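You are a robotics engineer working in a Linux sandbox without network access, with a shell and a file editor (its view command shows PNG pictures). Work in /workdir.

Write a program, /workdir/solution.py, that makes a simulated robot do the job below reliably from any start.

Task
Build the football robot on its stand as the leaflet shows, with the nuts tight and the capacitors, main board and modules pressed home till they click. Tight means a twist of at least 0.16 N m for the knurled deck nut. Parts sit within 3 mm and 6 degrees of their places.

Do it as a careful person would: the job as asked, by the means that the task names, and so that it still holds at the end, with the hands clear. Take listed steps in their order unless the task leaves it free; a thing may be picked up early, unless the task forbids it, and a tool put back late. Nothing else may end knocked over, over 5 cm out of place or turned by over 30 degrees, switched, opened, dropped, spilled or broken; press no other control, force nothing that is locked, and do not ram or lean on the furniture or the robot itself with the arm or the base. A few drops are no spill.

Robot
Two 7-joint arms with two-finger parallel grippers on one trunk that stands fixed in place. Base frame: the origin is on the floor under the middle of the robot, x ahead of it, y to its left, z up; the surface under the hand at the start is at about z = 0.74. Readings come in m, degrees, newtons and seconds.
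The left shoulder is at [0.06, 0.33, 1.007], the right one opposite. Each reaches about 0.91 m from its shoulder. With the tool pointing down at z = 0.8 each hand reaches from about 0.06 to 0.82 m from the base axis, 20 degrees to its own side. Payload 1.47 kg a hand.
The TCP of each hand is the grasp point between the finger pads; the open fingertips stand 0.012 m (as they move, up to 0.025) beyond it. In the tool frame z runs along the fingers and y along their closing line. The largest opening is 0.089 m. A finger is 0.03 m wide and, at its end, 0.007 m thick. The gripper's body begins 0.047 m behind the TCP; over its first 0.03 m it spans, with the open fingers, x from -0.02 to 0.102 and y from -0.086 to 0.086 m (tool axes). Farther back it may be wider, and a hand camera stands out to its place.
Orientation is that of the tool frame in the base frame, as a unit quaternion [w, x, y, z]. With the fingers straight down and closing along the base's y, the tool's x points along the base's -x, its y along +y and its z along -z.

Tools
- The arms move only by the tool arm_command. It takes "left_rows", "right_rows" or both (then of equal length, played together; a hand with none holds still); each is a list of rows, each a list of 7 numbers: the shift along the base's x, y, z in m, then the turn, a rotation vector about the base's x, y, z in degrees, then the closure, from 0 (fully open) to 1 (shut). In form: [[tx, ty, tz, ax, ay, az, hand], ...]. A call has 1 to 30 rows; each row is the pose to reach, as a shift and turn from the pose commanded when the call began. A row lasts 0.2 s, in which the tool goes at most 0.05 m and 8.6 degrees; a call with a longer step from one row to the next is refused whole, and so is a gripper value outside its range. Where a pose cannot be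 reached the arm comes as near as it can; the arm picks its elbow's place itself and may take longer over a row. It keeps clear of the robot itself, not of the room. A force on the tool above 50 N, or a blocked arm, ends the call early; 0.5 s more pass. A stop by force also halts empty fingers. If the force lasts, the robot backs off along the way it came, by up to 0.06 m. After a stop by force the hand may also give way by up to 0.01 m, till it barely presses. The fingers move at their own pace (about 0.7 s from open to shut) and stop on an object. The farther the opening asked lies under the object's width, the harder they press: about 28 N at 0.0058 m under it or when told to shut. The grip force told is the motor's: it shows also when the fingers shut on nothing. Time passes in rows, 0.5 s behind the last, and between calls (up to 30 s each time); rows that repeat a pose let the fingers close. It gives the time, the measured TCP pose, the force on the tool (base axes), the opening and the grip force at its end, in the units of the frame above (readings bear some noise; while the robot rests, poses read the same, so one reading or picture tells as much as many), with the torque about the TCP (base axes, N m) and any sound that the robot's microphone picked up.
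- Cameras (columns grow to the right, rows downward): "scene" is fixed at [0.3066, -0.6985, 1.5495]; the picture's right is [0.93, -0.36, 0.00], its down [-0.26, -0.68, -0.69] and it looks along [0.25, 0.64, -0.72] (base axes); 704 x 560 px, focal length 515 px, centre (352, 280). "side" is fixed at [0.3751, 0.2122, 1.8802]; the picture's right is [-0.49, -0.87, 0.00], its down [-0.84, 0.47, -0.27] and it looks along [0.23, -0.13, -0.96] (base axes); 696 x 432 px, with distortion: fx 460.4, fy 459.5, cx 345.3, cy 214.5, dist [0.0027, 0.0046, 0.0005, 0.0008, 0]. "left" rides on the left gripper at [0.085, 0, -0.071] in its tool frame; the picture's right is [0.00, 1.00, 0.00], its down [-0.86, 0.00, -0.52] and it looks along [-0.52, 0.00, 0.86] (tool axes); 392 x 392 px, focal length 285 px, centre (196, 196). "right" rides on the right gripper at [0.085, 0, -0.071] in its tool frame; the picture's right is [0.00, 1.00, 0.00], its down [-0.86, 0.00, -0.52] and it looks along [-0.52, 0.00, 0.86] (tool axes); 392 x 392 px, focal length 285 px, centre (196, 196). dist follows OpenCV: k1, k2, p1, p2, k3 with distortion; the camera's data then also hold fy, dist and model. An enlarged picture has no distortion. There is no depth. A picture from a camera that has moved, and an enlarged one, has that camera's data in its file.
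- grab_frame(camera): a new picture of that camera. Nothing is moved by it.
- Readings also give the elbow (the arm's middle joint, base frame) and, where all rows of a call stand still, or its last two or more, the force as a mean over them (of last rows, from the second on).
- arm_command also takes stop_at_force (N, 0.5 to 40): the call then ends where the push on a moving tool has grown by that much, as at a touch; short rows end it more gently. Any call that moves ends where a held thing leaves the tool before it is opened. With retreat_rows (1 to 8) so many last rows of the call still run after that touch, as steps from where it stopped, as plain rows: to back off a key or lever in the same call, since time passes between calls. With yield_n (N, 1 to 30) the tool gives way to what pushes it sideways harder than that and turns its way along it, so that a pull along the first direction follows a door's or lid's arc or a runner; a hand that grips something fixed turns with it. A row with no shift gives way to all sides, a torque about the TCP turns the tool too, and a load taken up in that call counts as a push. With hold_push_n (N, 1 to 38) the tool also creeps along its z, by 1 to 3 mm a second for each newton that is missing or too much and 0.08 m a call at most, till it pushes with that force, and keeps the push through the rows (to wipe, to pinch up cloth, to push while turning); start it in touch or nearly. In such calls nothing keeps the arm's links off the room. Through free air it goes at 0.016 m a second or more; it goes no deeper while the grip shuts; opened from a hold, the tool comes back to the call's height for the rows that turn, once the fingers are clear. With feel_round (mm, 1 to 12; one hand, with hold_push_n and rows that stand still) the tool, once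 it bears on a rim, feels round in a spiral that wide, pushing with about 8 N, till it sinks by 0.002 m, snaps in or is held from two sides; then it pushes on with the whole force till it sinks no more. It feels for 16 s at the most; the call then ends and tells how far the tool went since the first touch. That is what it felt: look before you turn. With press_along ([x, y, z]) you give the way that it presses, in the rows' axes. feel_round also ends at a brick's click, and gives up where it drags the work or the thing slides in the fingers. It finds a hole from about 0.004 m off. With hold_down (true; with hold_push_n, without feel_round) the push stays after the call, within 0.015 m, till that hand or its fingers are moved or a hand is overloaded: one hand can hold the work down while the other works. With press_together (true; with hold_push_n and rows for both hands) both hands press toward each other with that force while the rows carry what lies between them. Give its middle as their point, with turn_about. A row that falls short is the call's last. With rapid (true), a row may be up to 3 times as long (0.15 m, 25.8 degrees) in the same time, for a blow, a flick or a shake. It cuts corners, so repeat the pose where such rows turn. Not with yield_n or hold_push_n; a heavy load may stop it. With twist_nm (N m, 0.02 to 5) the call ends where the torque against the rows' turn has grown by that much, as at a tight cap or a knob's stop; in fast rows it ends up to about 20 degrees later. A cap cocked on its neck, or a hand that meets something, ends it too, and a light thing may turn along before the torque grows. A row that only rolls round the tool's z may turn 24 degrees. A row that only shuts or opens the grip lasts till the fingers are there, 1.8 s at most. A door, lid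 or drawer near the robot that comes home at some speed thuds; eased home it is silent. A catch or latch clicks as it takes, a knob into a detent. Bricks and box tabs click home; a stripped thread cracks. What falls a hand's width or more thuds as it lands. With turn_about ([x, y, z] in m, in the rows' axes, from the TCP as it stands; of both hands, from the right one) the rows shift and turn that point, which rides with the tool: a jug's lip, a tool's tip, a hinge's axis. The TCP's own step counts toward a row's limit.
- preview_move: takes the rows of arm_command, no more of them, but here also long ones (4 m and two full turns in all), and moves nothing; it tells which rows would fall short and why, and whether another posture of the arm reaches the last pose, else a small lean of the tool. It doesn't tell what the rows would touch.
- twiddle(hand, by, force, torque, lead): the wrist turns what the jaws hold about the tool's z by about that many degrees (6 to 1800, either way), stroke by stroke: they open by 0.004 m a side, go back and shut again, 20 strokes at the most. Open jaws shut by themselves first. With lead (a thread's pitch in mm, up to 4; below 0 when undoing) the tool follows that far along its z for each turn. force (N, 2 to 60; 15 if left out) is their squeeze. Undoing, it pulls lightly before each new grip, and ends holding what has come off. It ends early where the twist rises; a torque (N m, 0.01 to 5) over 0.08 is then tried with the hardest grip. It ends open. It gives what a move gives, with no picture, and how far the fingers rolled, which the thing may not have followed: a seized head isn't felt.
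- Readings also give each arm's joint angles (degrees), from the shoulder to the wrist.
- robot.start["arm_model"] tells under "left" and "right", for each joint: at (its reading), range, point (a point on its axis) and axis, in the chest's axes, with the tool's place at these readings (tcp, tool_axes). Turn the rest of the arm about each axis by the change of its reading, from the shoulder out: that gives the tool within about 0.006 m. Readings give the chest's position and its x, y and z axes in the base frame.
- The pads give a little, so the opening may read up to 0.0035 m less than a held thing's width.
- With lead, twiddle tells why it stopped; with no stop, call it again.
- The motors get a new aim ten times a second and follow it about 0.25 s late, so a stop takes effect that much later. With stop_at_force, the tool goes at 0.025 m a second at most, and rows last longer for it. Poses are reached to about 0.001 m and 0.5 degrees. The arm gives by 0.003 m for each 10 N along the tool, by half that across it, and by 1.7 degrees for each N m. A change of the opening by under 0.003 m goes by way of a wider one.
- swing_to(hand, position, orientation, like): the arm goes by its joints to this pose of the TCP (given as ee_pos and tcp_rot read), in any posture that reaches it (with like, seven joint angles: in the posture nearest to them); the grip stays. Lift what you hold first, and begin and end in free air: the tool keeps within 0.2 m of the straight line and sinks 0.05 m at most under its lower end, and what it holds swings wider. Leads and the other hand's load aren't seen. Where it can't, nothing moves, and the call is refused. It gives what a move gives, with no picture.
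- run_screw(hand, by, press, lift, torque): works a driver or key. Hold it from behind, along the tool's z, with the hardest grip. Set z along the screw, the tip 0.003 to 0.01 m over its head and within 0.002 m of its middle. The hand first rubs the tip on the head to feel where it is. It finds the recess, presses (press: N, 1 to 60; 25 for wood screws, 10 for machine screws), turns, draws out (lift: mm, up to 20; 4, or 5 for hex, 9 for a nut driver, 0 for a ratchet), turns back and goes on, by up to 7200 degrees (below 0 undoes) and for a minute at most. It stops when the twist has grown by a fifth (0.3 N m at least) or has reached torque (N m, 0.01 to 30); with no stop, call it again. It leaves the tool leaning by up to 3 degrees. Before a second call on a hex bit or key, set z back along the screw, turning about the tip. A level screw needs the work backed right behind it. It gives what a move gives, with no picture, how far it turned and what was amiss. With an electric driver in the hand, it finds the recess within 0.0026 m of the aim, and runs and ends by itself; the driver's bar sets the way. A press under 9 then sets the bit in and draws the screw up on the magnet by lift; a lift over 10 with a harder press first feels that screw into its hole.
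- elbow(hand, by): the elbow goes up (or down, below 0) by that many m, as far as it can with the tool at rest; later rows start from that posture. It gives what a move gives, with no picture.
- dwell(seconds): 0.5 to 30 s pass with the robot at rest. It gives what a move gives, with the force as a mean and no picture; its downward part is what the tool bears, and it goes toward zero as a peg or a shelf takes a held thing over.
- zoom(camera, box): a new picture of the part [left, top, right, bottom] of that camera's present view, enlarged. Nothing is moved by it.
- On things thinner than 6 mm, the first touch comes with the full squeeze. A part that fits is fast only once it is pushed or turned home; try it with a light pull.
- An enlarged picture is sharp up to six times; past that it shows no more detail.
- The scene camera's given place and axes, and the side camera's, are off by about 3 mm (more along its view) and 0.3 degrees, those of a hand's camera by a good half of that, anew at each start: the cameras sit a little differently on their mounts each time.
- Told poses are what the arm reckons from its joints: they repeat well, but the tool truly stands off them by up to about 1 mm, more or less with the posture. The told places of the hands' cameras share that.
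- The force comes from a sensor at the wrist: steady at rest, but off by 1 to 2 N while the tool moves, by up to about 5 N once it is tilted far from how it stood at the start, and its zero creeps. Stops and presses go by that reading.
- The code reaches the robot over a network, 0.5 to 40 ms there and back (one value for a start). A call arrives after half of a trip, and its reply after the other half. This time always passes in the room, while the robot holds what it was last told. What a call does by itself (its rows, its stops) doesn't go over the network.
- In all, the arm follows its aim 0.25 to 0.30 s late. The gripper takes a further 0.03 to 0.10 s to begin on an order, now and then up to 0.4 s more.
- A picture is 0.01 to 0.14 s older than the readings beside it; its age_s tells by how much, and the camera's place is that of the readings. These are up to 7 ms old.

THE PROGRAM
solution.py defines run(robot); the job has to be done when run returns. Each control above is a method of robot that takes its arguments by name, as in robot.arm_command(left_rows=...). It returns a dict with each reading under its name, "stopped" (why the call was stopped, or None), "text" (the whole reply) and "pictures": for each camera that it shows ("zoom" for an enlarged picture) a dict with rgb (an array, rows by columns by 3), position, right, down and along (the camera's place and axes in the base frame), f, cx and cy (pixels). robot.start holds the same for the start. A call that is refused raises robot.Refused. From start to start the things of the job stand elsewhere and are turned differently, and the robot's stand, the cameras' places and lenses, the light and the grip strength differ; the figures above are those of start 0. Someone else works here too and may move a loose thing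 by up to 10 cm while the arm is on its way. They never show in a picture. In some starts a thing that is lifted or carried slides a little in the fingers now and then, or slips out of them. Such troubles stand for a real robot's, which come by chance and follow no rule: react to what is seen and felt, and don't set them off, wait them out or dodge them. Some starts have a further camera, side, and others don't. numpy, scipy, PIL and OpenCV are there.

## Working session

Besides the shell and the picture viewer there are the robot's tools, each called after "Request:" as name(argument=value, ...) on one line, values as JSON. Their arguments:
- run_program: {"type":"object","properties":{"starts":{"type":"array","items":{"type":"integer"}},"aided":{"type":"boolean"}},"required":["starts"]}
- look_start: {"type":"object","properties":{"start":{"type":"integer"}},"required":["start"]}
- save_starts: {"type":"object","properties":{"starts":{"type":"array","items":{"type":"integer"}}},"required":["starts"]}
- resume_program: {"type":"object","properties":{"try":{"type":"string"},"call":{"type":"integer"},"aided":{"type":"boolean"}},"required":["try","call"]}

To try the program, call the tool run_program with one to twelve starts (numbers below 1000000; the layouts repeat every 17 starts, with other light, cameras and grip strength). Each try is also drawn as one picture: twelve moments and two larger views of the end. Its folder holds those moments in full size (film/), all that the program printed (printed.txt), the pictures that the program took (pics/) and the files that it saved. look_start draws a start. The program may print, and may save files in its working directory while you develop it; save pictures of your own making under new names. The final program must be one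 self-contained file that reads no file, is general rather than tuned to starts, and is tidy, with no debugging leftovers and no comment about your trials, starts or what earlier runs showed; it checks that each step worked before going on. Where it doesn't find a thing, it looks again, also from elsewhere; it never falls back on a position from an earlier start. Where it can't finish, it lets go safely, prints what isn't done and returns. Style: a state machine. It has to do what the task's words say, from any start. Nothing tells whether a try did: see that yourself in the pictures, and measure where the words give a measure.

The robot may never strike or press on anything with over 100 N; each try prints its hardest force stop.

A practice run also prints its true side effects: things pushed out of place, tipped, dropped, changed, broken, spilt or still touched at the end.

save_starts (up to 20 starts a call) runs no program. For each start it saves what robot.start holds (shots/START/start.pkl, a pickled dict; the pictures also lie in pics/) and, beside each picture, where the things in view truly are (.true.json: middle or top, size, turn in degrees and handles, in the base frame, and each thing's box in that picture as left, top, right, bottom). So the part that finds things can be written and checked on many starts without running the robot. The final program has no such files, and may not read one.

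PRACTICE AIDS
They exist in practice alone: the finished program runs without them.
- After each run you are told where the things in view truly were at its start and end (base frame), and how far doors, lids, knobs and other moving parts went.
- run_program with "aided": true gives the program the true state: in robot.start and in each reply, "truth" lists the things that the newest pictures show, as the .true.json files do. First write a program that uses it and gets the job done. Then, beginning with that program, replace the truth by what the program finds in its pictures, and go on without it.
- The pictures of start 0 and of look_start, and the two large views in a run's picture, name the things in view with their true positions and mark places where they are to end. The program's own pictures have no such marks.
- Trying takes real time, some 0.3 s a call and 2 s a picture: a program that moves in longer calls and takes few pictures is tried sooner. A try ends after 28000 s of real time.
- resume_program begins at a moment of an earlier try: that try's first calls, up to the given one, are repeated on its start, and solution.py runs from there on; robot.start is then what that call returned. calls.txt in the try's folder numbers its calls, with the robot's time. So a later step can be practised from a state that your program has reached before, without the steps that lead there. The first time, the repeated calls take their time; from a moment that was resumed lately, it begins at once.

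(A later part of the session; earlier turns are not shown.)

```bash
cd /workdir && cat src/15_paints.py src/30_vision.py
```

```text
# ---------------------------------------------------------------- paints

DARK, RED, ORANGE, YELLOW, GREEN, BLUE, WOOD, GREY, EDGE = HUES = range(9)

# Typical colour of each paint, the hue that it answers to, and those that it may give rise to under some light.
PAINTS = {
    "metal": ((125, 120, 100), {}, (DARK, YELLOW, WOOD)),
    "plate": ((125, 120, 100), {GREY: 0.6}, (DARK, YELLOW, WOOD)),
    "black": ((35, 32, 28), {DARK: 0.85}, ()),
    "print": ((110, 100, 85), {GREY: 0.4, EDGE: 0.7}, HUES),
    "red": ((170, 25, 20), {RED: 1}, (DARK, ORANGE)),
    "orange": ((175, 65, 20), {ORANGE: 1}, (DARK, RED, YELLOW, WOOD)),
    "yellow": ((205, 140, 35), {YELLOW: 1}, (ORANGE, WOOD)),
    "green": ((25, 85, 35), {GREEN: 0.9}, (DARK,)),
    "blue": ((45, 65, 140), {BLUE: 1}, (DARK,)),
    "teal": ((15, 85, 115), {BLUE: 0.7}, (DARK,)),
    "wood": ((180, 125, 65), {WOOD: 1}, (ORANGE, YELLOW)),
    "white": ((215, 200, 170), {}, (YELLOW,)),
    "paper": ((215, 200, 170), {}, HUES),
    "finger": ((30, 28, 25), {}, HUES),
    "table": ((185, 170, 145), {}, ()),
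}
PAINT_NAMES = list(PAINTS)
PAINT_RGB = np.array([rgb for rgb, _, _ in PAINTS.values()], float)
PAINT_HUES = np.array([[hues.get(hue, 0) for hue in HUES] for _, hues, _ in PAINTS.values()], np.float32)
SHINY = np.isin(PAINT_NAMES, ["metal", "plate"])
VIVID = np.isin(PAINT_NAMES, ["black", "red", "orange", "green", "blue"])


def table_colour(rgb, on_table):
    """The colour of the bare table in a picture: that of the brighter ones among the paler pixels."""
    pixels = rgb[on_table if on_table.mean() > 0.1 else np.ones_like(on_table)][::7].astype(float)
    paleness = pixels[:, 2] / (pixels[:, 0] + 30)
    pixels = pixels[(paleness > 0.8 * np.percentile(paleness, 85)) & (pixels[:, 1] >= 0.7 * np.percentile(pixels[:, 1], 85))]
    return np.percentile(pixels, 60, axis=0) + 1 if len(pixels) else PAINT_RGB[-1]


def thin_edges(smooth):
    """Lines one pixel wide along the sharp edges, from 0 to 1 by their contrast."""
    dx, dy = cv2.Sobel(smooth, -1, 1, 0), cv2.Sobel(smooth, -1, 0, 1)
    strength = np.maximum(np.sqrt(np.sum(dx * dx + dy * dy, 2)) / 3 - 14, 0)
    return (cv2.Canny(dx.astype(np.int16), dy.astype(np.int16), 20, 30, L2gradient=True) > 0) * strength / (strength + 20)


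def blur_hue(layer, hue, blur):
    """A blurred hue map; that of the edges keeps its strength whatever the blur."""
    layer = cv2.GaussianBlur(layer, (0, 0), blur)
    return 1.2 * np.tanh(1.6 * blur * layer) if hue == EDGE else layer


def hue_maps(rgb, smooth, white):
    """How much each pixel looks like each of HUES, given the colour of the bare table."""
    colour = (rgb / white).astype(np.float32)
    hue = (cv2.cvtColor(colour, cv2.COLOR_RGB2HSV)[..., 0] + 60) % 360 - 60
    value = colour.max(2)
    strength = (value - colour.min(2)) / (value + 0.15)

    def band(x, *knots):
        return np.interp(x, knots, (0, 1, 1, 0)[:len(knots)])

    vivid = band(strength, 0.36, 0.52)
    glare = band(colour[..., 1], 1.16, 1.28)
    maps = [vivid * band(hue, -35, -20, 9, 15), vivid * band(hue, 9, 15, 26, 32),
            np.maximum(band(strength, 0.43, 0.56) * band(hue, 26, 33, 62, 75), 0.8 * glare),
            band(strength, 0.15, 0.3) * band(hue, 75, 95, 170, 190) * (1 - glare),
            band(strength, 0.28, 0.44) * band(hue, 185, 200, 250, 270) * (1 - glare),
            band(strength, 0.18, 0.28, 0.45, 0.56) * band(hue, 20, 28, 42, 50) * band(value, 0.35, 0.55)]
    plain = np.clip(1 - sum(maps), 0, 1)
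    dark, grey = plain * (1 - band(value, 0.25, 0.5)), plain * (1 - band(value, 0.55, 0.9))
    return np.dstack([dark, *maps, grey * (1 - dark), thin_edges(smooth)]).astype(np.float32)
# ---------------------------------------------------------------- pictures and edge fitting

class Picture:
    """A hand camera's picture; its pose is the told one, corrected by what is known of the mount."""

    def __init__(self, data, mount, blockers=()):
        self.rgb, self.mount, self.blockers = data["rgb"], mount, list(blockers)
        self.f, self.centre = data["f"], np.array([data["cx"], data["cy"]]) - 0.5
        axes = Rotation.from_matrix(np.array([data["right"], data["down"], data["along"]]).T)
        self.told = pose(np.array(data["position"]) * 1000, axes.as_matrix())

    @property
    def pose(self):
        return self.told @ self.mount.error

    def smooth(self):
        return cv2.GaussianBlur(self.rgb.astype(np.float32), (0, 0), 0.8)

    def hues(self):
        return hue_maps(self.rgb, self.smooth, table_colour(self.rgb, self.shows_table((330, 880, -600, 600))))

    def shows_table(self, area):
        """Which pixels look toward this area (x0, x1, y0, y1) of the table."""
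        rays, eye = self.rays(np.indices(self.rgb.shape[1::-1]).T), self.pose[:3, 3]
        x, y, _ = (eye + rays * (TABLE - eye[2]) / np.minimum(rays[..., 2:], -1e-3)).transpose(2, 0, 1)
        return (x > area[0]) & (x < area[1]) & (y > area[2]) & (y < area[3])

    def cover(self, bodies, paint=None):
        """Which pixels these placed shapes take up, or their solids of one paint."""
        mask = np.zeros(self.rgb.shape[:2], np.uint8)
        for shape, T in bodies:
            for solid in (s for s in shape.solids if paint in (None, s.paint)):
                pixels, depth = self.project(apply(T, solid.corners()))
                if depth.min() > 5:
                    cv2.fillConvexPoly(mask, cv2.convexHull(np.clip(pixels, -1e4, 1e4).round().astype(np.int32)), 1)
        return cv2.dilate(mask, np.ones((7, 7), np.uint8)) > 0

    def project(self, points):
        """Pixels and depths of points in the base frame."""
        local = apply(inv(self.pose), points)
        depth = np.maximum(local[..., 2], 1.0)
        return self.centre + self.f * local[..., :2] / depth[..., None], depth

    def shows(self, pixels, margin=2):
        return ((pixels > margin) & (pixels < np.array(self.rgb.shape[1::-1]) - 1 - margin)).all(-1)

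    def may_show(self, shape, T):
        centre, depth = self.project(apply(T, shape.middle))
        return depth < shape.radius or self.shows(centre, -1.3 * shape.radius * self.f / depth)

    def shows_whole(self, shape, T):
        pixels = self.project(apply(T, shape.corners))[0]
        return self.shows(pixels).mean() > 0.7

    def rays(self, pixels):
        flat = (np.asarray(pixels, float) - self.centre) / self.f
        return unit(np.concatenate([flat, np.ones_like(flat[..., :1])], -1)) @ self.pose[:3, :3].T


class Mount:
    """How a hand camera sits off its told place."""

    def __init__(self):
        self.error = np.eye(4)


def first_hit(bodies, eye, rays):
    """Distance, paint and solid (of the first body only, else -1) where rays meet placed shapes."""
    far, paint, solid = np.full(len(rays), np.inf), np.full(len(rays), -1), np.full(len(rays), -1)
    for k, (shape, T) in enumerate(bodies):
        to_middle = apply(T, shape.middle) - eye
        near = np.flatnonzero(np.linalg.norm(np.cross(rays, to_middle), axis=1) < shape.radius)
        if len(near):
            hit, which = shape.cast(apply(inv(T), eye), rays[near] @ T[:3, :3])
            closer = hit < far[near] - 0.01
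            near, which = near[closer], which[closer]
            far[near], paint[near], solid[near] = hit[closer], shape.paints[which], -1 if k else which
    return far, paint, solid


class Outline:
    """The edges of a placed shape that one picture should show, and the contrast across them."""

    def __init__(self, picture, shape, T, others=()):
        self.picture, self.shape = picture, shape
        rows, owner = shape.edges
        self.index = np.flatnonzero(picture.shows(picture.project(apply(T, rows[:, :3]))[0], 4))
        points, out, facing = self.locate(T)
        self.index, points, out = self.index[facing > 0], points[facing > 0], out[facing > 0]
        facing, eye = facing[facing > 0], picture.pose[:3, 3]
        bodies = [(shape, T), *others, *picture.blockers]
        far = np.linalg.norm(points - eye, axis=1)
        _, inner, solid = first_hit(bodies, eye, unit(points - 0.35 * out - eye))
        behind, outer, _ = first_hit(bodies, eye, unit(points + 0.5 * out - eye))
        keep = (solid == owner[self.index]) & (behind > far - 1.5) & (outer != PAINT_NAMES.index("finger"))
        keep &= (inner != outer) | (facing == 2) | (behind > far + 3)
        self.index, inner, outer = self.index[keep], inner[keep], outer[keep]
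        contrast = PAINT_RGB[outer] - PAINT_RGB[inner]
        self.signed = np.linalg.norm(contrast, axis=1) > 45
        self.signed &= ~(SHINY[inner] & ~VIVID[outer]) & ~(SHINY[outer] & ~VIVID[inner])
        self.contrast = unit(contrast)
        self.weight = np.where(inner == outer, 0.3, np.where(self.signed, 1.0, 0.6))

    def locate(self, T):
        """Edge points, outward directions across the view, and how many of their two faces show."""
        rows = self.shape.edges[0][self.index]
        centre, tangent, n1, n2 = rows[:, :3], rows[:, 3:6], rows[:, 6:9], rows[:, 9:12]
        view = unit(apply(inv(T), self.picture.pose[:3, 3]) - centre)
        out = np.cross(tangent, view)
        sideways = np.linalg.norm(out, axis=1) > 0.25
        out = unit(out) * np.where(np.sum(out * (n1 + n2), 1) < 0, -1, 1)[:, None]
        facing = (np.sum(n1 * view, 1) > 0.03).astype(int) + (np.sum(n2 * view, 1) > 0.03) + ~n1.any(1)
        points = centre + rows[:, 12:] * np.where(facing[:, None] == 2, unit(n1 + n2), out)
        return apply(T, points), out @ T[:3, :3].T, facing * sideways

    def profiles(self, T, reach):
        """Edge points, their directions, offsets along those, and the edge strength (0 to 1) at each."""
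        points, out, _ = self.locate(T)
        pixels, depth = self.picture.project(points)
        across = self.picture.project(points + out)[0] - pixels
        self.grain = np.median(depth) / self.picture.f
        grain = max(self.grain, reach / 22)
        count = int(np.ceil(max(reach, 2.5 * grain) / grain * 1.5))
        offsets = np.arange(-count - 2, count + 3) * grain / 1.5
        along = unit(across[:, ::-1] * [1, -1]) * 0.3 * self.shape.step * np.linalg.norm(across, axis=1)[:, None]
        lines = pixels[:, None] + offsets[:, None] * across[:, None]
        colours = sum(cv2.remap(self.picture.smooth, (lines + k * along[:, None]).astype(np.float32), None,
                                cv2.INTER_LINEAR, borderMode=cv2.BORDER_REPLICATE) for k in (-1, 0, 1)) / 3
        change = colours[:, 3:-1] - colours[:, 1:-3] + 0.5 * (colours[:, 4:] - colours[:, :-4])
        strength = np.where(self.signed[:, None], np.maximum(np.sum(change * self.contrast[:, None], 2), 0),
                            np.linalg.norm(change, axis=2))
        strength = np.maximum(strength - 6, 0)
        return points, out, offsets[2:-2], strength / (strength + 25)

    def match(self, T, reach):
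        """Edge points, their directions, how far off the picture's edges lie, and a weight for each."""
        points, out, offsets, strength = self.profiles(T, reach)
        left, mid, right = strength[:, :-2], strength[:, 1:-1], strength[:, 2:]
        worth = mid * ((mid > left) & (mid >= right)) / (1 + (1.5 * offsets[1:-1] / offsets[-1]) ** 2)
        pick = np.arange(len(points)), worth.argmax(1)
        fine = 0.5 * (left - right)[pick] / np.minimum((left - 2 * mid + right)[pick], -1e-6)
        found = offsets[1:-1][pick[1]] + np.clip(fine, -0.5, 0.5) * (offsets[1] - offsets[0])
        return points, out, found, self.weight * mid[pick] * (worth[pick] > 0)


def outlines(pictures, shape, T, others):
    found = [Outline(picture, shape, T, others) for picture in pictures if picture.may_show(shape, T)]
    return [o for o in found if len(o.index) >= 4]


def levers(points, out, T):
    """How each edge point moves along its direction under a nudge of T."""
    return np.c_[out, np.radians(np.cross(points - T[:3, 3], out))]


def best_step(tables, prior, sigma, rng):
    """The nudge that lays most edge points on edges, sought at random over the spread sigma."""
    step, width = np.zeros(6), np.array(sigma, float)
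    total = sum(weight.sum() for *_, weight in tables)
    for count in (1500, 400, 300):
        steps = step + np.r_[[np.zeros(6)], rng.normal(size=(count, 6)) * width]
        worth = -0.004 * total * np.sum(((steps + prior) / sigma) ** 2, 1)
        for lever, offsets, strength, weight in tables:
            column = ((steps @ lever.T - offsets[0]) / (offsets[1] - offsets[0])).round().astype(int)
            worth += strength[np.arange(len(lever)), np.clip(column, 0, len(offsets) - 1)] @ weight
        step, width = steps[worth.argmax()], width * 0.35
    return step


def refine(shape, T, pictures, sigma, others=(), axes=np.eye(4), capture=True):
    """Fit a placed shape to the edges in pictures.

    sigma: how far T may be off, as three shifts and three turns about the shape's middle in the given axes.
    Returns the pose and the share of its edges that the pictures bear out.
    """
    sigma, rng = np.array(sigma, float), np.random.default_rng(0)
    start = pivot = pose(apply(T, shape.middle), axes[:3, :3])
    to_shape, into_axes = inv(pivot) @ T, np.kron(np.eye(2), axes[:3, :3])
    wide = np.clip(2 * max(sigma[:3].max(), np.radians(sigma[3:].max()) * shape.radius * 0.7), 1.5, 7)
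    seen = outlines(pictures, shape, T, others)
    if seen and capture:
        tables = []
        for outline in seen:
            points, out, offsets, strength = outline.profiles(T, wide)
            strength = ndimage.gaussian_filter1d(strength, max(wide / 12 / (offsets[1] - offsets[0]), 0.3))
            strength[:, [0, -1]] = 0
            few = slice(None, None, 1 + len(points) // 400)
            tables.append((levers(points, out, pivot)[few] @ into_axes, offsets, strength[few], outline.weight[few]))
        pivot = nudge(pivot, into_axes @ best_step(tables, 0, sigma, rng))
    for turn_number, reach in enumerate((wide / 3, wide / 4, wide / 6, 0.8, 0.7, 0.7)):
        reach, T = max(reach, 0.7), pivot @ to_shape
        if turn_number in (0, 3):
            seen = outlines(pictures, shape, T, others)
        normal, pull = np.diag(sigma ** -2), -(offset(pivot, start) @ into_axes) / sigma ** 2
        for outline in seen:
            points, out, found, weight = outline.match(T, reach)
            weight = weight * (1 + (found / max(0.35 * reach, outline.grain)) ** 2) ** -2 / (0.4 + outline.grain) ** 2
            lever = levers(points, out, pivot) @ into_axes
            normal, pull = normal + lever.T @ (lever * weight[:, None]), pull + lever.T @ (weight * found)
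        pivot = nudge(pivot, into_axes @ np.linalg.solve(normal, pull))
    return pivot @ to_shape, support(seen, pivot @ to_shape)


def support(seen, T):
    """The share of outlines that lies on edges of the pictures."""
    borne = expected = 0.0
    for outline in seen:
        _, _, found, weight = outline.match(T, 0.7)
        borne += weight @ (np.abs(found) < 0.3 + outline.grain)
        expected += outline.weight.sum()
    return borne / (expected + 3)


def calibrate(mount, pictures, shape, T):
    """Fit a camera's mount, and the pose of a level thing that it has seen from several sides."""
    sigma, start = np.array([1.7, 1.7, 1.7, 0.17, 0.17, 0.17, 5, 5, 0.4, 0.1, 0.1, 2]), T
    for reach in (4, 3, 2, 1.5, 1, 1, 0.7, 0.7):
        normal, pull = np.diag(sigma ** -2), -np.r_[offset(mount.error, np.eye(4)), offset(T, start)] / sigma ** 2
        for outline in outlines(pictures, shape, T, ()):
            points, out, found, weight = outline.match(T, reach)
            weight = 0.2 * weight * (1 + (found / max(0.35 * reach, outline.grain)) ** 2) ** -2
            camera = outline.picture.pose
            lever = np.c_[-levers(points, out, camera) @ np.kron(np.eye(2), camera[:3, :3]), levers(points, out, T)]
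            normal, pull = normal + lever.T @ (lever * weight[:, None]), pull + lever.T @ (weight * found)
        step = np.linalg.solve(normal, pull)
        mount.error, T = mount.error @ nudge(np.eye(4), step[:6]), nudge(T, step[6:])
    return T


# ---------------------------------------------------------------- search by colour

def sphere_points(count):
    z = spread(-1, 1, 2 / count)
    a = np.arange(len(z)) * np.pi * (3 - np.sqrt(5))
    return np.c_[np.sqrt(1 - z * z) * np.cos(a), np.sqrt(1 - z * z) * np.sin(a), z]


VIEW_DIRECTIONS = sphere_points(150)
SIDES_UP = np.array([T[:3, :3] for T in (np.eye(4), turn(Y, -90), turn(X, 180), turn(Y, 90), turn(X, 90), turn(X, -90))])


@functools.lru_cache(None)
def looks(shape):
    """Blurred hue patterns of a shape from every direction: per level of detail the blur, points and hues."""
    size, pitch, distance = 60, shape.radius / 25, 20 * shape.radius
    pixels, levels = np.indices((size, size)).T, {4: [], 2: []}
    for direction in VIEW_DIRECTIONS:
        eye, (right, down, along) = shape.middle + distance * direction, swing(Z, -direction)[:3, :3].T
        camera = Picture(dict(rgb=pixels, f=distance / pitch, cx=size / 2, cy=size / 2, position=eye / 1000,
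                              right=right, down=down, along=along), Mount())
        rays = camera.rays(pixels)
        far, paint, _ = first_hit([(shape, np.eye(4))], eye, rays.reshape(-1, 3))
        hit = np.isfinite(far).reshape(size, size)
        outside, nearest = ndimage.distance_transform_edt(~hit, return_indices=True)
        points = eye + rays * np.minimum(far, 2 * distance).reshape(size, size)[tuple(nearest)][..., None]
        hues = PAINT_HUES[paint].reshape(size, size, -1)
        outline = Outline(camera, shape, np.eye(4))
        u, v = camera.project(outline.locate(np.eye(4))[0])[0].round().astype(int).T
        np.add.at(hues[..., EDGE], (v, u), 0.65 * outline.weight * shape.step / pitch)
        for stride, rows in levels.items():
            keep = np.zeros_like(hit)
            keep[stride // 2::stride, stride // 2::stride] = True
            keep &= outside <= 1.5 * stride
            blurred = np.dstack([blur_hue(hues[..., hue], hue, 0.6 * stride) for hue in HUES])
            rows.append(np.c_[points[keep], blurred[keep], keep[keep]])
    padded = {stride: np.array([np.pad(r, ((0, max(map(len, rows)) - len(r)), (0, 0))) for r in rows], np.float32)
              for stride, rows in levels.items()}
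    return [(0.6 * stride * pitch, rows) for stride, rows in padded.items()]


class Evidence:
    """The hue maps of some pictures and what each is worth, less what is already accounted for."""

    def __init__(self, pictures, known=()):
        self.pictures = list(pictures)
        self.hues = [p.hues * ~p.cover(p.blockers)[..., None] for p in pictures]
        self.worth = [np.ones_like(p.hues) * ~p.cover(p.blockers)[..., None] for p in pictures]
        self.account_for(known)

    def discount(self, k, mask, hues):
        for hue in hues:
            self.hues[k][rows, columns, hue] = 0
            self.worth[k][rows, columns, hue] = np.minimum(self.worth[k][rows, columns, hue], 0.3)

    def account_for(self, bodies):
        self.blurred = {}
        for k, picture in enumerate(self.pictures):
            near = [(shape, T) for shape, T in bodies if picture.may_show(shape, T)]
            for paint in {solid.paint for shape, _ in near for solid in shape.solids}:
                cover, (_, hues, spill) = picture.cover(near, paint), PAINTS[paint]
                self.discount(k, cover, {*hues, *spill, GREY})
                self.discount(k, cover & ~ndimage.binary_erosion(cover, iterations=7) if paint == "wood" else cover, [EDGE])

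    def keep_to(self, area):
        """Discount what lies beside this area (x0, x1, y0, y1) of the table."""
        self.blurred = {}
        for k, picture in enumerate(self.pictures):
            self.discount(k, ~picture.shows_table(area), HUES[:EDGE])

    def read(self, k, pixels, blur, hues):
        """These hues and their worth at pixels of one picture, blurred by that many pixels."""
        key = k, int(round(2 * np.log2(max(blur, 0.7)))), *hues
        if key not in self.blurred:
            blur = 2 ** (key[1] / 2)
            shrink, layers = max(1, int(blur / 1.5)), []
            for maps, hue in itertools.product((self.hues, self.worth), hues):
                small = cv2.resize(maps[k][..., hue], None, fx=1 / shrink, fy=1 / shrink, interpolation=cv2.INTER_AREA)
                edges = maps is self.hues and hue == EDGE
                layers.append(np.pad(blur_hue(small * shrink if edges else small, edges * EDGE, blur / shrink), 1))
            self.blurred[key] = shrink, np.dstack(layers)
        shrink, small = self.blurred[key]
        cells = np.clip((pixels + 0.5) / shrink + 1, 0, np.array(small.shape[1::-1]) - 1).astype(np.int32)
        return np.split(small[cells[..., 1], cells[..., 0]], 2, -1)

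    def peaks(self, shape, area, heights, count):
        """Places within area (x0, x1, y0, y1) where the shape's hues stand out."""
        shares = looks(shape)[1][1][..., 3:-1].sum((0, 1)) * np.where(np.array(HUES) == EDGE, 0.6, 1)
        hues = np.flatnonzero(shares > 0.25 * shares.max())
        shares = shares[hues] / shares[hues].sum()
        size = min(shape.radius, 90)
        step = np.clip(size / 4, 4, 12)
        grid = np.stack(np.meshgrid(np.arange(*area[:2], step), np.arange(*area[2:], step), heights, indexing="ij"), -1)
        total, weight = np.zeros((2, *grid.shape[:3]))
        for k, picture in enumerate(self.pictures):
            pixels, depth = picture.project(grid)
            shown = picture.shows(pixels)
            if shown.any():
                seen, worth = self.read(k, pixels[shown], 0.35 * size * picture.f / np.median(depth[shown]), hues)
                total[shown] += np.exp(0.5 * np.log(seen + 1e-3) @ shares)
                weight[shown] += worth @ shares
        score = total / (weight + 0.7) - 0.0007 * (grid[..., 2] - heights[0])
        flat = score.max(2) + 1e-7 * grid[..., 0, :2] @ (1, 0.37)
        tops = np.argwhere((flat == ndimage.maximum_filter(flat, 2 * int(0.6 * size / step) + 1)) & (flat > 0.08))
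        tops = sorted(map(tuple, tops), key=lambda cell: -flat[cell])[:count]
        return [grid[cell][score[cell].argmax()] for cell in tops]

    def rate(self, shape, places, turns, level):
        """For many poses (middle, rotation): how much hue each explains, and how alike model and pictures are."""
        blur, rows = looks(shape)[level]
        used = np.flatnonzero(rows[..., 3:-1].any((0, 1)))
        rows = rows[..., [0, 1, 2, *(3 + used), -1]]
        cross, own, other = np.zeros((3, len(places)))
        for k, picture in enumerate(self.pictures):
            centre, depth = picture.project(np.median(places, 0))
            if not picture.shows(centre, -0.7 * shape.radius * picture.f / depth):
                continue
            eye = picture.pose
            view = rows[(np.einsum("hij,hi->hj", turns, eye[:3, 3] - places) @ VIEW_DIRECTIONS.T).argmax(1)]
            into = (eye[:3, :3].T @ turns).astype(np.float32)
            local = (view[..., :3] - shape.middle.astype(np.float32)) @ into.transpose(0, 2, 1)
            local += apply(inv(eye), places)[:, None].astype(np.float32)
            pixels = local[..., :2] * (picture.f / np.maximum(local[..., 2:], 1)) + picture.centre.astype(np.float32)
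            seen, worth = self.read(k, pixels, blur * picture.f / depth, used)
            model = view[..., 3:-1]
            cross += np.einsum("hnc,hnc->h", model, seen)
            own += np.einsum("hnc,hnc->h", model * model, worth)
            other += np.einsum("hnc,hnc->h", seen * view[..., -1:], seen)
        return 2 * cross - own, 2 * cross / (own + other + 0.5)

    def likeness(self, shape, T):
        return self.rate(shape, apply(T, shape.middle)[None], T[None, :3, :3], 1)[1][0]

    def search(self, kind, place, width, ground, rng, rounds=6):
        """The likeliest distinct poses of a kind of thing near a place on the ground, with the likeness of each."""
        shape, wobble, spin = kind.shape, kind.wobble, 0.0
        count = (260 if rounds > 1 else 100) * kind.sides * (3 if wobble else 1)
        side = np.arange(count) % kind.sides
        yaws = rng.uniform(*kind.yaws, (count, 1))
        turns = Rotation.from_euler("z", yaws, degrees=True).as_matrix() @ SIDES_UP[side]
        places = np.tile(np.array(place, float), (count, 1))
        resting = rng.random(count) < (0.6 if wobble else 1)
        for level, keep in ((0, 40), (0, 24), (0, 16), (1, 12), (1, 9), (1, 7))[:rounds]:
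            leans = rng.normal(size=(len(places), 3)) * [wobble, wobble, spin]
            turns = Rotation.from_rotvec(leans, degrees=True).as_matrix() @ turns
            places = places + rng.normal(size=places.shape) * width
            floor = ground - (turns[:, 2] @ (shape.corners - shape.middle).T).min(1) if kind.loose else shape.middle[2] + kind.level
            places[:, 2] = np.where(resting, floor, np.maximum(places[:, 2], floor))
            gain, likeness = self.rate(shape, places, turns, level)
            worth = gain + likeness * np.abs(gain).max() * 0.7
            worth -= 0.04 * np.abs(worth).max() * ~resting
            axes = turns[..., 2] if shape.round else turns.reshape(-1, 9) / np.sqrt(3)
            upright, chosen, twins = np.where(side == 0, worth, -np.inf).argmax(), [], np.zeros(len(places))
            while len(chosen) < keep and np.isfinite(worth.max()):
                chosen.append(worth.argmax())
                twins += axes @ axes[chosen[-1]] > 0.92
                worth[chosen[-1]] = worth[twins >= (1 if level else 3)] = -np.inf
            chosen += [upright] * (upright not in chosen)
            found = [(pose(places[k], turns[k]) @ shift(*-shape.middle), likeness[k]) for k in chosen]
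            if likeness[chosen].max() < 0.25 + 0.1 * level:
                return []
            again = np.repeat(chosen, 40 if level else 20)
            places, turns, resting, side = places[again], turns[again], resting[again], side[again]
            width, wobble, spin = width * 0.6, wobble * 0.65, spin * 0.6 if spin else 10.0
        return found
```

```bash
cd /workdir && cat src/35_finding.py dev/x_survey.py dev/t_plan.py dev/data.py dev/t_search.py dev/ts.sh dev/build.sh dev/mont.py; sed -n 1,40p dev/measure.py
```

```text
# ---------------------------------------------------------------- finding the things on the table

@dataclasses.dataclass(frozen=True, eq=False)
class Kind:
    """What a kind of thing looks like and how it may lie."""
    name: str
    shape: Shape
    count: int = 1
    sides: int = 1          # how many of SIDES_UP it may rest on
    wobble: float = 0.0     # degrees that it may lean beyond that
    twins: tuple = ()       # moves about its middle that leave it looking much the same
    yaws: tuple = (0, 360)
    loose: bool = True
    level: float = TABLE    # the height of a fixed thing's origin


HALF_TURN = (turn(Z, 180),)
FACING_US = (-115, -65)
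KINDS = {kind.name: kind for kind in (
    Kind("chassis", CHASSIS, yaws=FACING_US, loose=False, level=TABLE + CHASSIS_TOP),
    Kind("leaflet", LEAFLET, twins=(shift(82), shift(-82)), yaws=FACING_US, loose=False),
    Kind("rail", RAIL, loose=False),
    Kind("rack", RACK, twins=HALF_TURN, loose=False),
    Kind("board", BOARD, sides=3, twins=HALF_TURN),
    Kind("dribbler", DRIBBLER, sides=6),
    Kind("solenoid", SOLENOID, sides=4, twins=HALF_TURN),
    Kind("deck", DECK),
    Kind("sleeve", SLEEVE, 3, sides=2),
    Kind("gyro", GYRO, sides=6),
    Kind("radio", RADIO, sides=6, twins=(turn(Z, 90),)),
    Kind("battery", BATTERY, sides=6, twins=HALF_TURN),
    Kind("drive", DRIVE, 4, sides=6, wobble=15),
    Kind("capacitor", CAPACITOR, 2, sides=3),
    Kind("nut", NUT, 3, sides=2))}
SURE, LIKELY, DOUBTFUL = 1.36, 1.2, 0.95


@dataclasses.dataclass(eq=False)
class Thing:
    kind: Kind
    pose: np.ndarray
    borne: float = 0.0      # the share of its edges that pictures bore out
    merit: float = 0.0      # that, and how well its colours matched
    seated: bool = False

    @property
    def body(self):
        return self.kind.shape, self.pose

    @property
    def middle(self):
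        return apply(self.pose, self.kind.shape.middle)


def gap(shape, T, others, sparse=1):
    """About the least distance between a placed shape and the others; below zero where they overlap."""
    least = 50.0
    for other, S in others:
        between = inv(T) @ S
        if np.linalg.norm(apply(between, other.middle) - shape.middle) < shape.radius + other.radius + least:
            points = apply(between, other.cloud[::sparse])
            points = points[((points > shape.corners.min(0) - least) & (points < shape.corners.max(0) + least)).all(1)]
            least = min(least, shape.distance(points).min(initial=least))
    return least


def around(point, reach):
    return point[0] - reach, point[0] + reach, point[1] - reach, point[1] + reach


class Scene:
    """What is known of the things on the table."""

    def __init__(self):
        self.things, self.rng = [], np.random.default_rng(0)

    def all(self, name):
        return [thing for thing in self.things if thing.kind.name == name]

    def bodies(self, but=None):
        return [thing.body for thing in self.things if thing is not but]

    def missing(self, kind):
        return kind.count - len(self.all(kind.name))

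    @property
    def table(self):
        """The table's top as x0, x1, y0, y1; the stand is screwed to its middle."""
        x, y = self.all("chassis")[0].pose[:2, 3]
        return x - 240, x + 400, y - 645, y + 645

    def ground(self, point):
        """The height of what is known to lie under a point."""
        firm = [thing.body for thing in self.things if thing.seated or not thing.kind.loose]
        far, _, _ = first_hit(firm, np.r_[point[:2], TABLE + 150], -Z[None])
        return TABLE + max(150 - far[0], 0)

    def fit(self, kind, poses, evidence, width):
        """The best fit to the edges in the pictures, from poses that may be off by about that width."""
        lean, rise = (1 + kind.wobble / 2, width / (2 if kind.wobble else 5)) if kind.loose else (0.1, 0.3)
        sigma, middle = (width, width, rise, lean, lean, 5), pose(kind.shape.middle)

        def best(starts):
            fits = [Thing(kind, *refine(kind.shape, T, evidence.pictures, sigma, self.bodies())) for T in starts]
            return max((self.rated(thing, evidence) for thing in fits), key=lambda thing: thing.merit)

        thing = best(poses)
        twin = best([thing.pose @ middle @ move @ inv(middle) for move in kind.twins]) if kind.twins else thing
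        return max(thing, twin, key=lambda thing: thing.merit)

    @staticmethod
    def rated(thing, evidence):
        usual = thing.pose[2, 2] > 0.9 or thing.kind.wobble > 0
        thing.merit = thing.borne + evidence.likeness(*thing.body) + 0.1 * usual
        return thing

    def candidates(self, kind, evidence, area):
        """The best fit of a kind of thing at each of the likeliest places within an area."""
        shape, count, found = kind.shape, self.missing(kind), []
        width = np.clip(shape.radius / 4, 6, 50)
        heights = TABLE + max(shape.middle[2], 10) * np.array([0.6, 1, 1.4]) if kind.loose else kind.level + shape.middle[2:]

        def search(place, rounds):
            return evidence.search(kind, place, width, TABLE if kind.wobble else self.ground(place), self.rng, rounds)

        places = evidence.peaks(shape, area, heights, 10 + 2 * count)
        rough = [max((likeness for _, likeness in search(place, 1)), default=0) for place in places]
        searches = [search(places[k], 6) for k in np.argsort(rough)[::-1][:count + 2] if rough[k]]
        for guesses in sorted(filter(None, searches), key=lambda guesses: -guesses[0][1]):
            best = guesses[0][1]
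            if best < 0.55 or sum(thing.merit > best + 0.5 for thing in found) >= count:
                break
            poses = [T for T, likeness in guesses if likeness > 0.8 * best][:6 if kind.wobble else 2]
            poses += [T for T, _ in guesses[len(poses):] if T[2, 2] > 0.9 and kind.sides > 1][:1]
            fit = self.fit(kind, poses, evidence, min(width / 3, 8))
            found = [thing for thing in found if not self.same(thing, fit) or thing.merit > fit.merit]
            found += [fit] * (not any(self.same(thing, fit) for thing in found))
        return found

    @staticmethod
    def same(one, other):
        return np.linalg.norm(one.middle - other.middle) < 0.6 * min(one.kind.shape.radius, other.kind.shape.radius)

    def accept(self, pool, least, evidence):
        """Take on the candidates of at least that merit which are still wanted and lie in no other thing."""
        for thing in sorted(pool, key=lambda thing: -thing.merit):
            if thing.merit >= least and self.missing(thing.kind) and not any(self.same(thing, t) for t in self.things):
                if self.rated(thing, evidence).merit >= least and gap(*thing.body, self.bodies(), 3) > -6:
                    self.things.append(thing)
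                    evidence.account_for([thing.body])

    def find_fixtures(self, pictures):
        evidence = Evidence(pictures, self.bodies())
        for kind in (kind for kind in KINDS.values() if not kind.loose and self.missing(kind)):
            if kind.name == "chassis":
                area = (400, 800, -300, 300)
            elif self.all("chassis"):
                evidence.keep_to(self.table if kind.name != "leaflet" else (self.table[0], 3000, -1000, 1000))
                area = self.table if kind.name != "leaflet" else (self.table[0] + 400, self.table[1] + 50, -300, 300)
            else:
                return
            self.accept(self.candidates(kind, evidence, area), DOUBTFUL, evidence)

    def take_in(self, pictures, area=None):
        """Check the loose things that these pictures show, and look for missing ones within an area."""
        area = area or self.table
        shown = [thing for thing in self.things if thing.kind.loose and not thing.seated
                 and sum(p.shows_whole(*thing.body) for p in pictures) >= min(2, len(pictures))]
        self.things = [thing for thing in self.things if thing not in shown]
        evidence = Evidence(pictures, self.bodies())
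        evidence.keep_to(self.table)
        pool = [self.fit(thing.kind, [thing.pose], evidence, 2.5) for thing in shown]
        self.accept([thing for thing in pool if not thing.kind.wobble], SURE, evidence)
        searched = {}
        for least in (SURE, LIKELY, DOUBTFUL):
            for kind in KINDS.values():
                if not kind.loose or not self.missing(kind) or searched.get(kind) == len(self.things):
                    continue
                searched[kind] = len(self.things)
                pool += self.candidates(kind, evidence, area)
                self.accept(pool, SURE, evidence)
            self.accept(pool, least, evidence)
def run(robot):
    import json
    tr=[]
    class Spy:
        Refused=robot.Refused; start=robot.start
        def __getattr__(s,n):
            def f(**k):
                r=getattr(robot,n)(**k)
                for t in r.get('truth',[]) or []:
                    if not any(o['name']==t['name'] and o['centre']==t['centre'] for o in tr): tr.append(t)
                return r
            return f
    spy=Spy(); hands=[Hand(spy,n) for n in ('left','right')]
    def go(h,*g):
        try: h.go(*g)
        except Trouble as e: print(e,h.stopped)
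    for h in hands: go(h,h.rest)
    for h in hands:
        for y,pitch in ((510,12),(365,17),(220,20),(75,20)):
            go(h,shift(525,y*h.side,1185)@turn(Y,-4)@tool_pose((0,0,0),90*h.side,pitch)@shift(*-HAND_CAMERA[:3,3]))
            h.picture([0,0,236,236]); h.picture([156,0,392,236])
        if h.side==1:
            go(h,tool_pose((540,30,1120),0,-30)); h.picture()
        go(h,h.rest)
    json.dump(tr,open('truth.json','w'))
import os; os.environ['OMP_NUM_THREADS']=os.environ['OPENBLAS_NUM_THREADS']='1'
exec(open('/workdir/dev/data.py').read())
for f in sorted(glob.glob('/workdir/src/[45]*.py')): exec(compile(open(f).read(),f,'exec'))
class R: start=pickle.load(open('/workdir/shots/0/start.pkl','rb'))
hands=[Hand(R,'left'),Hand(R,'right')]
for run in sys.argv[1:]:
    sc=Scene(); sc.things=[Thing(KINDS[n],T) for n,T in pickle.load(open(f'/tmp/{run}.pkl','rb'))]; print(run)
    for step in STEPS:
        th=[t for t in sc.all(step.name) if not t.seated]
        if not th: continue
        th=th[0]; line=''
        for k in range(4):
            t=time.time(); P=Planner(sc,hands,th,step,()); p=next(P.plans(),None)
            if p is None: line+=f' NO PLAN {th.middle.round(0)} tilt {angle(th.pose[:3,2],Z):.0f} t{time.time()-t:.1f}'; break
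            a,b=th.pose@p.grip.tool,p.goal@p.grip.tool
            line+=f" [{p.hand.name[0]} w{p.grip.width:.0f} p{p.grip.pitch} lean {angle(a[:3,2],-Z):.0f}>{angle(b[:3,2],-Z):.0f} room {P.room(a,p.grip.width,th.pose,(16,10,6))[1]:.1f}>{P.room(b,p.grip.width,p.goal,(5,) if p.final else (10,))[1]:.1f} s {p.hand.strain(a):.1f}>{p.hand.strain(b):.1f} t{time.time()-t:.1f}]"
            th.pose=p.goal
            if p.final: break
        th.pose=sc.all('chassis')[0].pose@step.seat; th.seated=True
        print(' ',step.name,line,flush=True)
import sys,glob,json,pickle,os,time; sys.path.insert(0,'/workdir/dev')
from mont import mont
for f in sorted(glob.glob('/workdir/src/[0-3]*.py')): exec(compile(open(f).read(),f,'exec'))
src=open('/workdir/dev/measure.py').read(); exec(src[src.index('def load'):])
np.set_printoptions(precision=2,suppress=True,linewidth=170)
SH={'drive unit':DRIVE,'kicker solenoid':SOLENOID,'dribbler head':DRIBBLER,'spacer sleeve':SLEEVE,'deck plate':DECK,'battery pack':BATTERY,'kicker capacitor':CAPACITOR,'knurled deck nut':NUT,'main board':BOARD}
def survey_pics(run):
    fs=sorted(glob.glob(f'/workdir/runs/{run}/pics/*zoom.png'))[:16]; MR,ML=Mount(),Mount()
    return [load(f,MR if k<8 else ML) for k,f in enumerate(fs)]
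def true_pose(t):
    sh=SH[t['name']]; R=turn(Z,t['yaw'])
    if t['name']=='drive unit' and t['tilt']>90: R=turn(Z,t['yaw']+180)@turn(Y,-t['tilt'])
    elif t['name']=='drive unit': R=R@turn(Y,-t['tilt'])
    return shift(*np.array(t['centre'])*1000)@R@shift(*-sh.middle)
TN={'drive unit':'drive','kicker solenoid':'solenoid','dribbler head':'dribbler','spacer sleeve':'sleeve','deck plate':'deck','battery pack':'battery','kicker capacitor':'capacitor','knurled deck nut':'nut','main board':'board'}
def survey9(run):
    fs=[f for f in sorted(glob.glob(f'/workdir/runs/{run}/pics/*.png')) if '/000_' not in f][:17]; ML,MR=Mount(),Mount()
    pics=[load(f,ML if k<9 else MR) for k,f in enumerate(fs)]
    for p in pics:
        p.tool=p.told@inv(HAND_CAMERA); p.blockers=[(fingers(89),p.tool)]
    return pics
def compare(scene,truth):
    out=[]
    for name,kind in KINDS.items():
        line=''
        for th in scene.all(name):
            T=th.pose; sh=kind.shape; c=th.middle; tt=[t_ for t_ in truth if TN.get(t_['name'])==name]; e=f'{c.round(0)} {heading(T[:3,0]):.0f}' if th.merit<1.2 else ''
            tilt=angle(T[:3,2],Z)
            if tt:
                t_=min(tt,key=lambda t_:np.linalg.norm(np.array(t_['centre'])*1000-c)); d=np.linalg.norm(c-np.array(t_['centre'])*1000)
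                dy=0 if sh.round or tilt>30 else (heading(T[:3,0])-t_['yaw']+180)%360-180
                if name=='dribbler': dy=(dy+90)%180-90
                e=f"" if d<7 and abs(tilt-t_['tilt'])<9 and abs(dy)<9 else f"BAD {c.round(0)} d {d:.0f} tilt {tilt:.0f}/{t_['tilt']} dy {dy:.0f}"
            line+=f' {th.merit:.2f}'+(f' {e},' if e else '')
        out.append(name+(' MISSING' if scene.missing(kind) else '')+line)
    return ' '.join(out)
import os; os.environ['OMP_NUM_THREADS']=os.environ['OPENBLAS_NUM_THREADS']='1'
exec(open('/workdir/dev/data.py').read()); cv2.setNumThreads(1)
for run in sys.argv[1:]:
    pics=survey9(run); truth=json.load(open(f'/workdir/runs/{run}/truth.json')); t0=time.time()
    sc=Scene(); sc.find_fixtures(pics); t1=time.time(); sc.take_in(pics)
    print(run,'t %.0f %.0f'%(t1-t0,time.time()-t1),compare(sc,truth),flush=True)
    pickle.dump([(t.kind.name,t.pose) for t in sc.things],open(f'/tmp/{run}.pkl','wb'))
    mont([draw(p,sc.bodies()) for p in pics],5,f'/tmp/{run}.png')
cd /workdir
python dev/t_search.py 009_start{17,18,19,20} > /tmp/a.txt 2>&1 & python dev/t_search.py 009_start{21,22,23,24,25} > /tmp/b.txt 2>&1; wait; cat /tmp/a.txt /tmp/b.txt
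#!/bin/bash
# usage: build.sh [extra files...]  -> solution.py = src/*.py + extras
cd /workdir; python - "$@" <<'P'
import sys,glob
parts=[open(f).read().strip('\n') for f in sorted(glob.glob('src/*.py'))+sys.argv[1:]]
open('solution.py','w').write('\n\n\n'.join(parts)+'\n')
P
python -m py_compile solution.py && wc -l solution.py
import sys, cv2, numpy as np
def mont(files, cols, out, size=None, label=True):
    ims=[cv2.imread(f) if isinstance(f,str) else f for f in files]
    if size: ims=[cv2.resize(i,(size,int(i.shape[0]*size/i.shape[1])),interpolation=cv2.INTER_AREA if size<i.shape[1] else cv2.INTER_CUBIC) for i in ims]
    h=max(i.shape[0] for i in ims); w=max(i.shape[1] for i in ims)
    rows=(len(ims)+cols-1)//cols
    M=np.zeros((rows*h,cols*w,3),np.uint8)
    for k,i in enumerate(ims):
        i=i.copy()
        if label and isinstance(files[k],str): cv2.putText(i,files[k].split('/')[-1][:-4],(3,12),0,0.4,(0,255,255),1)
        M[k//cols*h:k//cols*h+i.shape[0],k%cols*w:k%cols*w+i.shape[1]]=i
    cv2.imwrite(out,M)
if __name__=='__main__':
    mont(sys.argv[3:], int(sys.argv[1]), '/tmp/m.png', int(sys.argv[2]) or None)
import sys,glob,json,pickle,os; sys.path.insert(0,'/workdir/dev')
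from mont import mont
for f in ('10_geometry','15_paints','30_vision'): exec(open(f'/workdir/src/{f}.py').read())
def load(f,mount):
    d=json.load(open(f[:-4]+'.json')); d['rgb']=cv2.imread(f)[...,::-1].copy(); p=Picture(d,mount); p.name=f; return p
def draw(p,bodies,others=(),scale=1,reach=None):
    im=cv2.resize(p.rgb[...,::-1],None,fx=scale,fy=scale,interpolation=cv2.INTER_CUBIC)
    for k,(shape,T) in enumerate(bodies):
        o=Outline(p,shape,T,list(others)+bodies[:k]+bodies[k+1:])
        if not len(o.index): continue
        uv=(p.project(o.locate(T)[0])[0]+.5)*scale-.5
        for q,s,w in zip(uv,o.signed,o.weight):
            cv2.circle(im,tuple(int(round(x*8)) for x in q),7,(0,255,0) if s else (255,0,255) if w>.5 else (255,255,0),-1,cv2.LINE_AA,3)
    return im
def bundle(items,mounts,reaches,freecam=True,freeshape=True,picsig=0.3):
    """items: dict(build, par, free, T, sig(6), pics)"""
    pics=list({id(p):p for it in items for p in it['pics']}.values())
    for p in pics:
        if not hasattr(p,'told0'): p.told0=p.told.copy()
    for it in items: it.setdefault('T0',it['T'].copy()); it.setdefault('par0',dict(it['par']))
    for reach in reaches:
        n=6*len(mounts)+3*len(pics); cols=[]
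        for it in items: cols.append(n); n+=6+(len(it['free']) if freeshape else 0)
        H=np.zeros((n,n)); g=np.zeros(n)
        for it,c0 in zip(items,cols):
            shape=Shape(it['build'](**it['par']),it.get('step',1.5)); T=it['T']; alt=[]
            if freeshape: alt=[Shape(it['build'](**{**it['par'],k:it['par'][k]+1e-4}),it.get('step',1.5)) for k in it['free']]
            res=[]
            for o in outlines(it['pics'],shape,T,()):
                pts,out,s,w=o.match(T,reach); w=w/(1+(s/(reach*.35))**2)**2/0.3**2; res.append(s[w>1])
                J=np.zeros((len(s),n)); J[:,c0:c0+6]=levers(pts,out,T)
                P=o.picture.pose; L=levers(pts,out,P); m=mounts.index(o.picture.mount)
                J[:,6*m:6*m+3]=-L[:,:3]@P[:3,:3]; J[:,6*m+3:6*m+6]=-L[:,3:]@P[:3,:3]
                k=6*len(mounts)+3*[id(p) for p in pics].index(id(o.picture)); J[:,k:k+3]=-out
                for k,a in enumerate(alt):
                    if len(a.edges[0])!=len(shape.edges[0]): continue
                    o.shape=a; J[:,c0+6+k]=np.clip(np.sum((o.locate(T)[0]-pts)*out,1)/1e-4,-5,5)
                H+=J.T@(J*w[:,None]); g+=J.T@(w*s)
            it['rms']=np.sqrt(np.mean(np.concatenate(res)**2)) if res else -1
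            pr=1/np.array(it['sig'],float)**2; H[range(c0,c0+6),range(c0,c0+6)]+=pr; g[c0:c0+6]-=pr*offset(T,it['T0'])
```

View /workdir/start0/pics/000_scene.png

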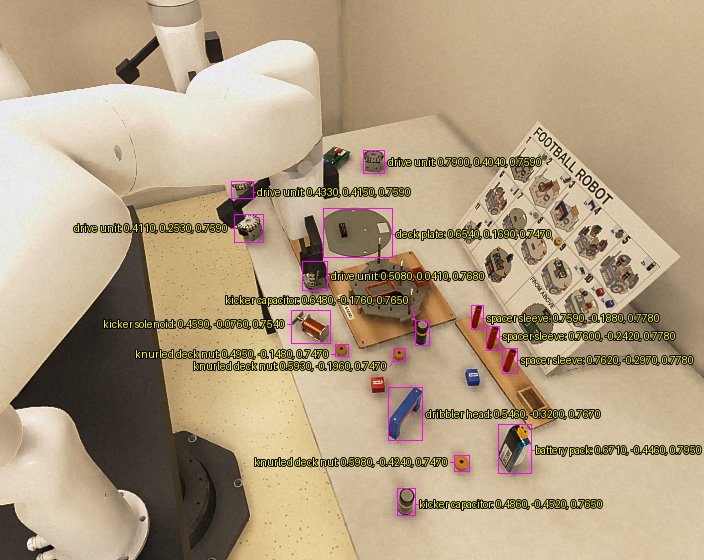

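```bash
cd /workdir && ls runs/ && ls runs/004_start13/pics | head -80 && ls runs/002*/pics runs/003*/pics runs/001*/pics | head -120
```

```text
002_start0
003_start0
004_start13
005_start13
006_start13
007_start0
007_start1
007_start2
007_start4
007_start5
007_start7
008_start0
008_start1
009_start17
009_start18
009_start19
009_start20
009_start21
009_start22
009_start23
009_start24
009_start25
000_left.json
000_left.png
000_right.json
000_right.png
000_scene.json
000_scene.png
000_side.json
000_side.png
005_zoom.json
005_zoom.png
007_zoom.json
007_zoom.png
009_zoom.json
009_zoom.png
012_zoom.json
012_zoom.png
014_zoom.json
014_zoom.png
016_zoom.json
016_zoom.png
019_zoom.json
019_zoom.png
021_zoom.json
021_zoom.png
024_zoom.json
024_zoom.png
026_zoom.json
026_zoom.png
028_zoom.json
028_zoom.png
031_zoom.json
031_zoom.png
033_zoom.json
033_zoom.png
036_zoom.json
036_zoom.png
038_zoom.json
038_zoom.png
042_zoom.json
042_zoom.png
044_zoom.json
044_zoom.png
047_zoom.json
047_zoom.png
049_zoom.json
049_zoom.png
052_zoom.json
052_zoom.png
054_zoom.json
054_zoom.png
058_zoom.json
058_zoom.png
060_zoom.json
060_zoom.png
064_zoom.json
064_zoom.png
066_zoom.json
066_zoom.png
069_zoom.json
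069_zoom.png
runs/002_start0/pics:
000_left.json
000_left.png
000_right.json
000_right.png
000_scene.json
000_scene.png
000_side.json
000_side.png
001_zoom.json
001_zoom.png
002_zoom.json
002_zoom.png
003_zoom.json
003_zoom.png
004_zoom.json
004_zoom.png
005_right.json
005_right.png

runs/003_start0/pics:
000_left.json
000_left.png
000_right.json
000_right.png
000_scene.json
000_scene.png
000_side.json
000_side.png
002_right.json
002_right.png
003_zoom.json
003_zoom.png
004_zoom.json
004_zoom.png
005_zoom.json
005_zoom.png
006_zoom.json
006_zoom.png
007_zoom.json
007_zoom.png
008_zoom.json
008_zoom.png
009_zoom.json
009_zoom.png
010_zoom.json
010_zoom.png
011_zoom.json
011_zoom.pngls: cannot access 'runs/001*/pics': No such file or directory
```

```bash
cd /workdir && python dev/mont.py 6 260 runs/004_start13/pics/*zoom.png && cp /tmp/m.png /tmp/m1.png && python dev/mont.py 3 500 runs/003_start0/pics/00[3-9]_zoom.png runs/003_start0/pics/01[01]_zoom.png
```

```text
(no output)
```

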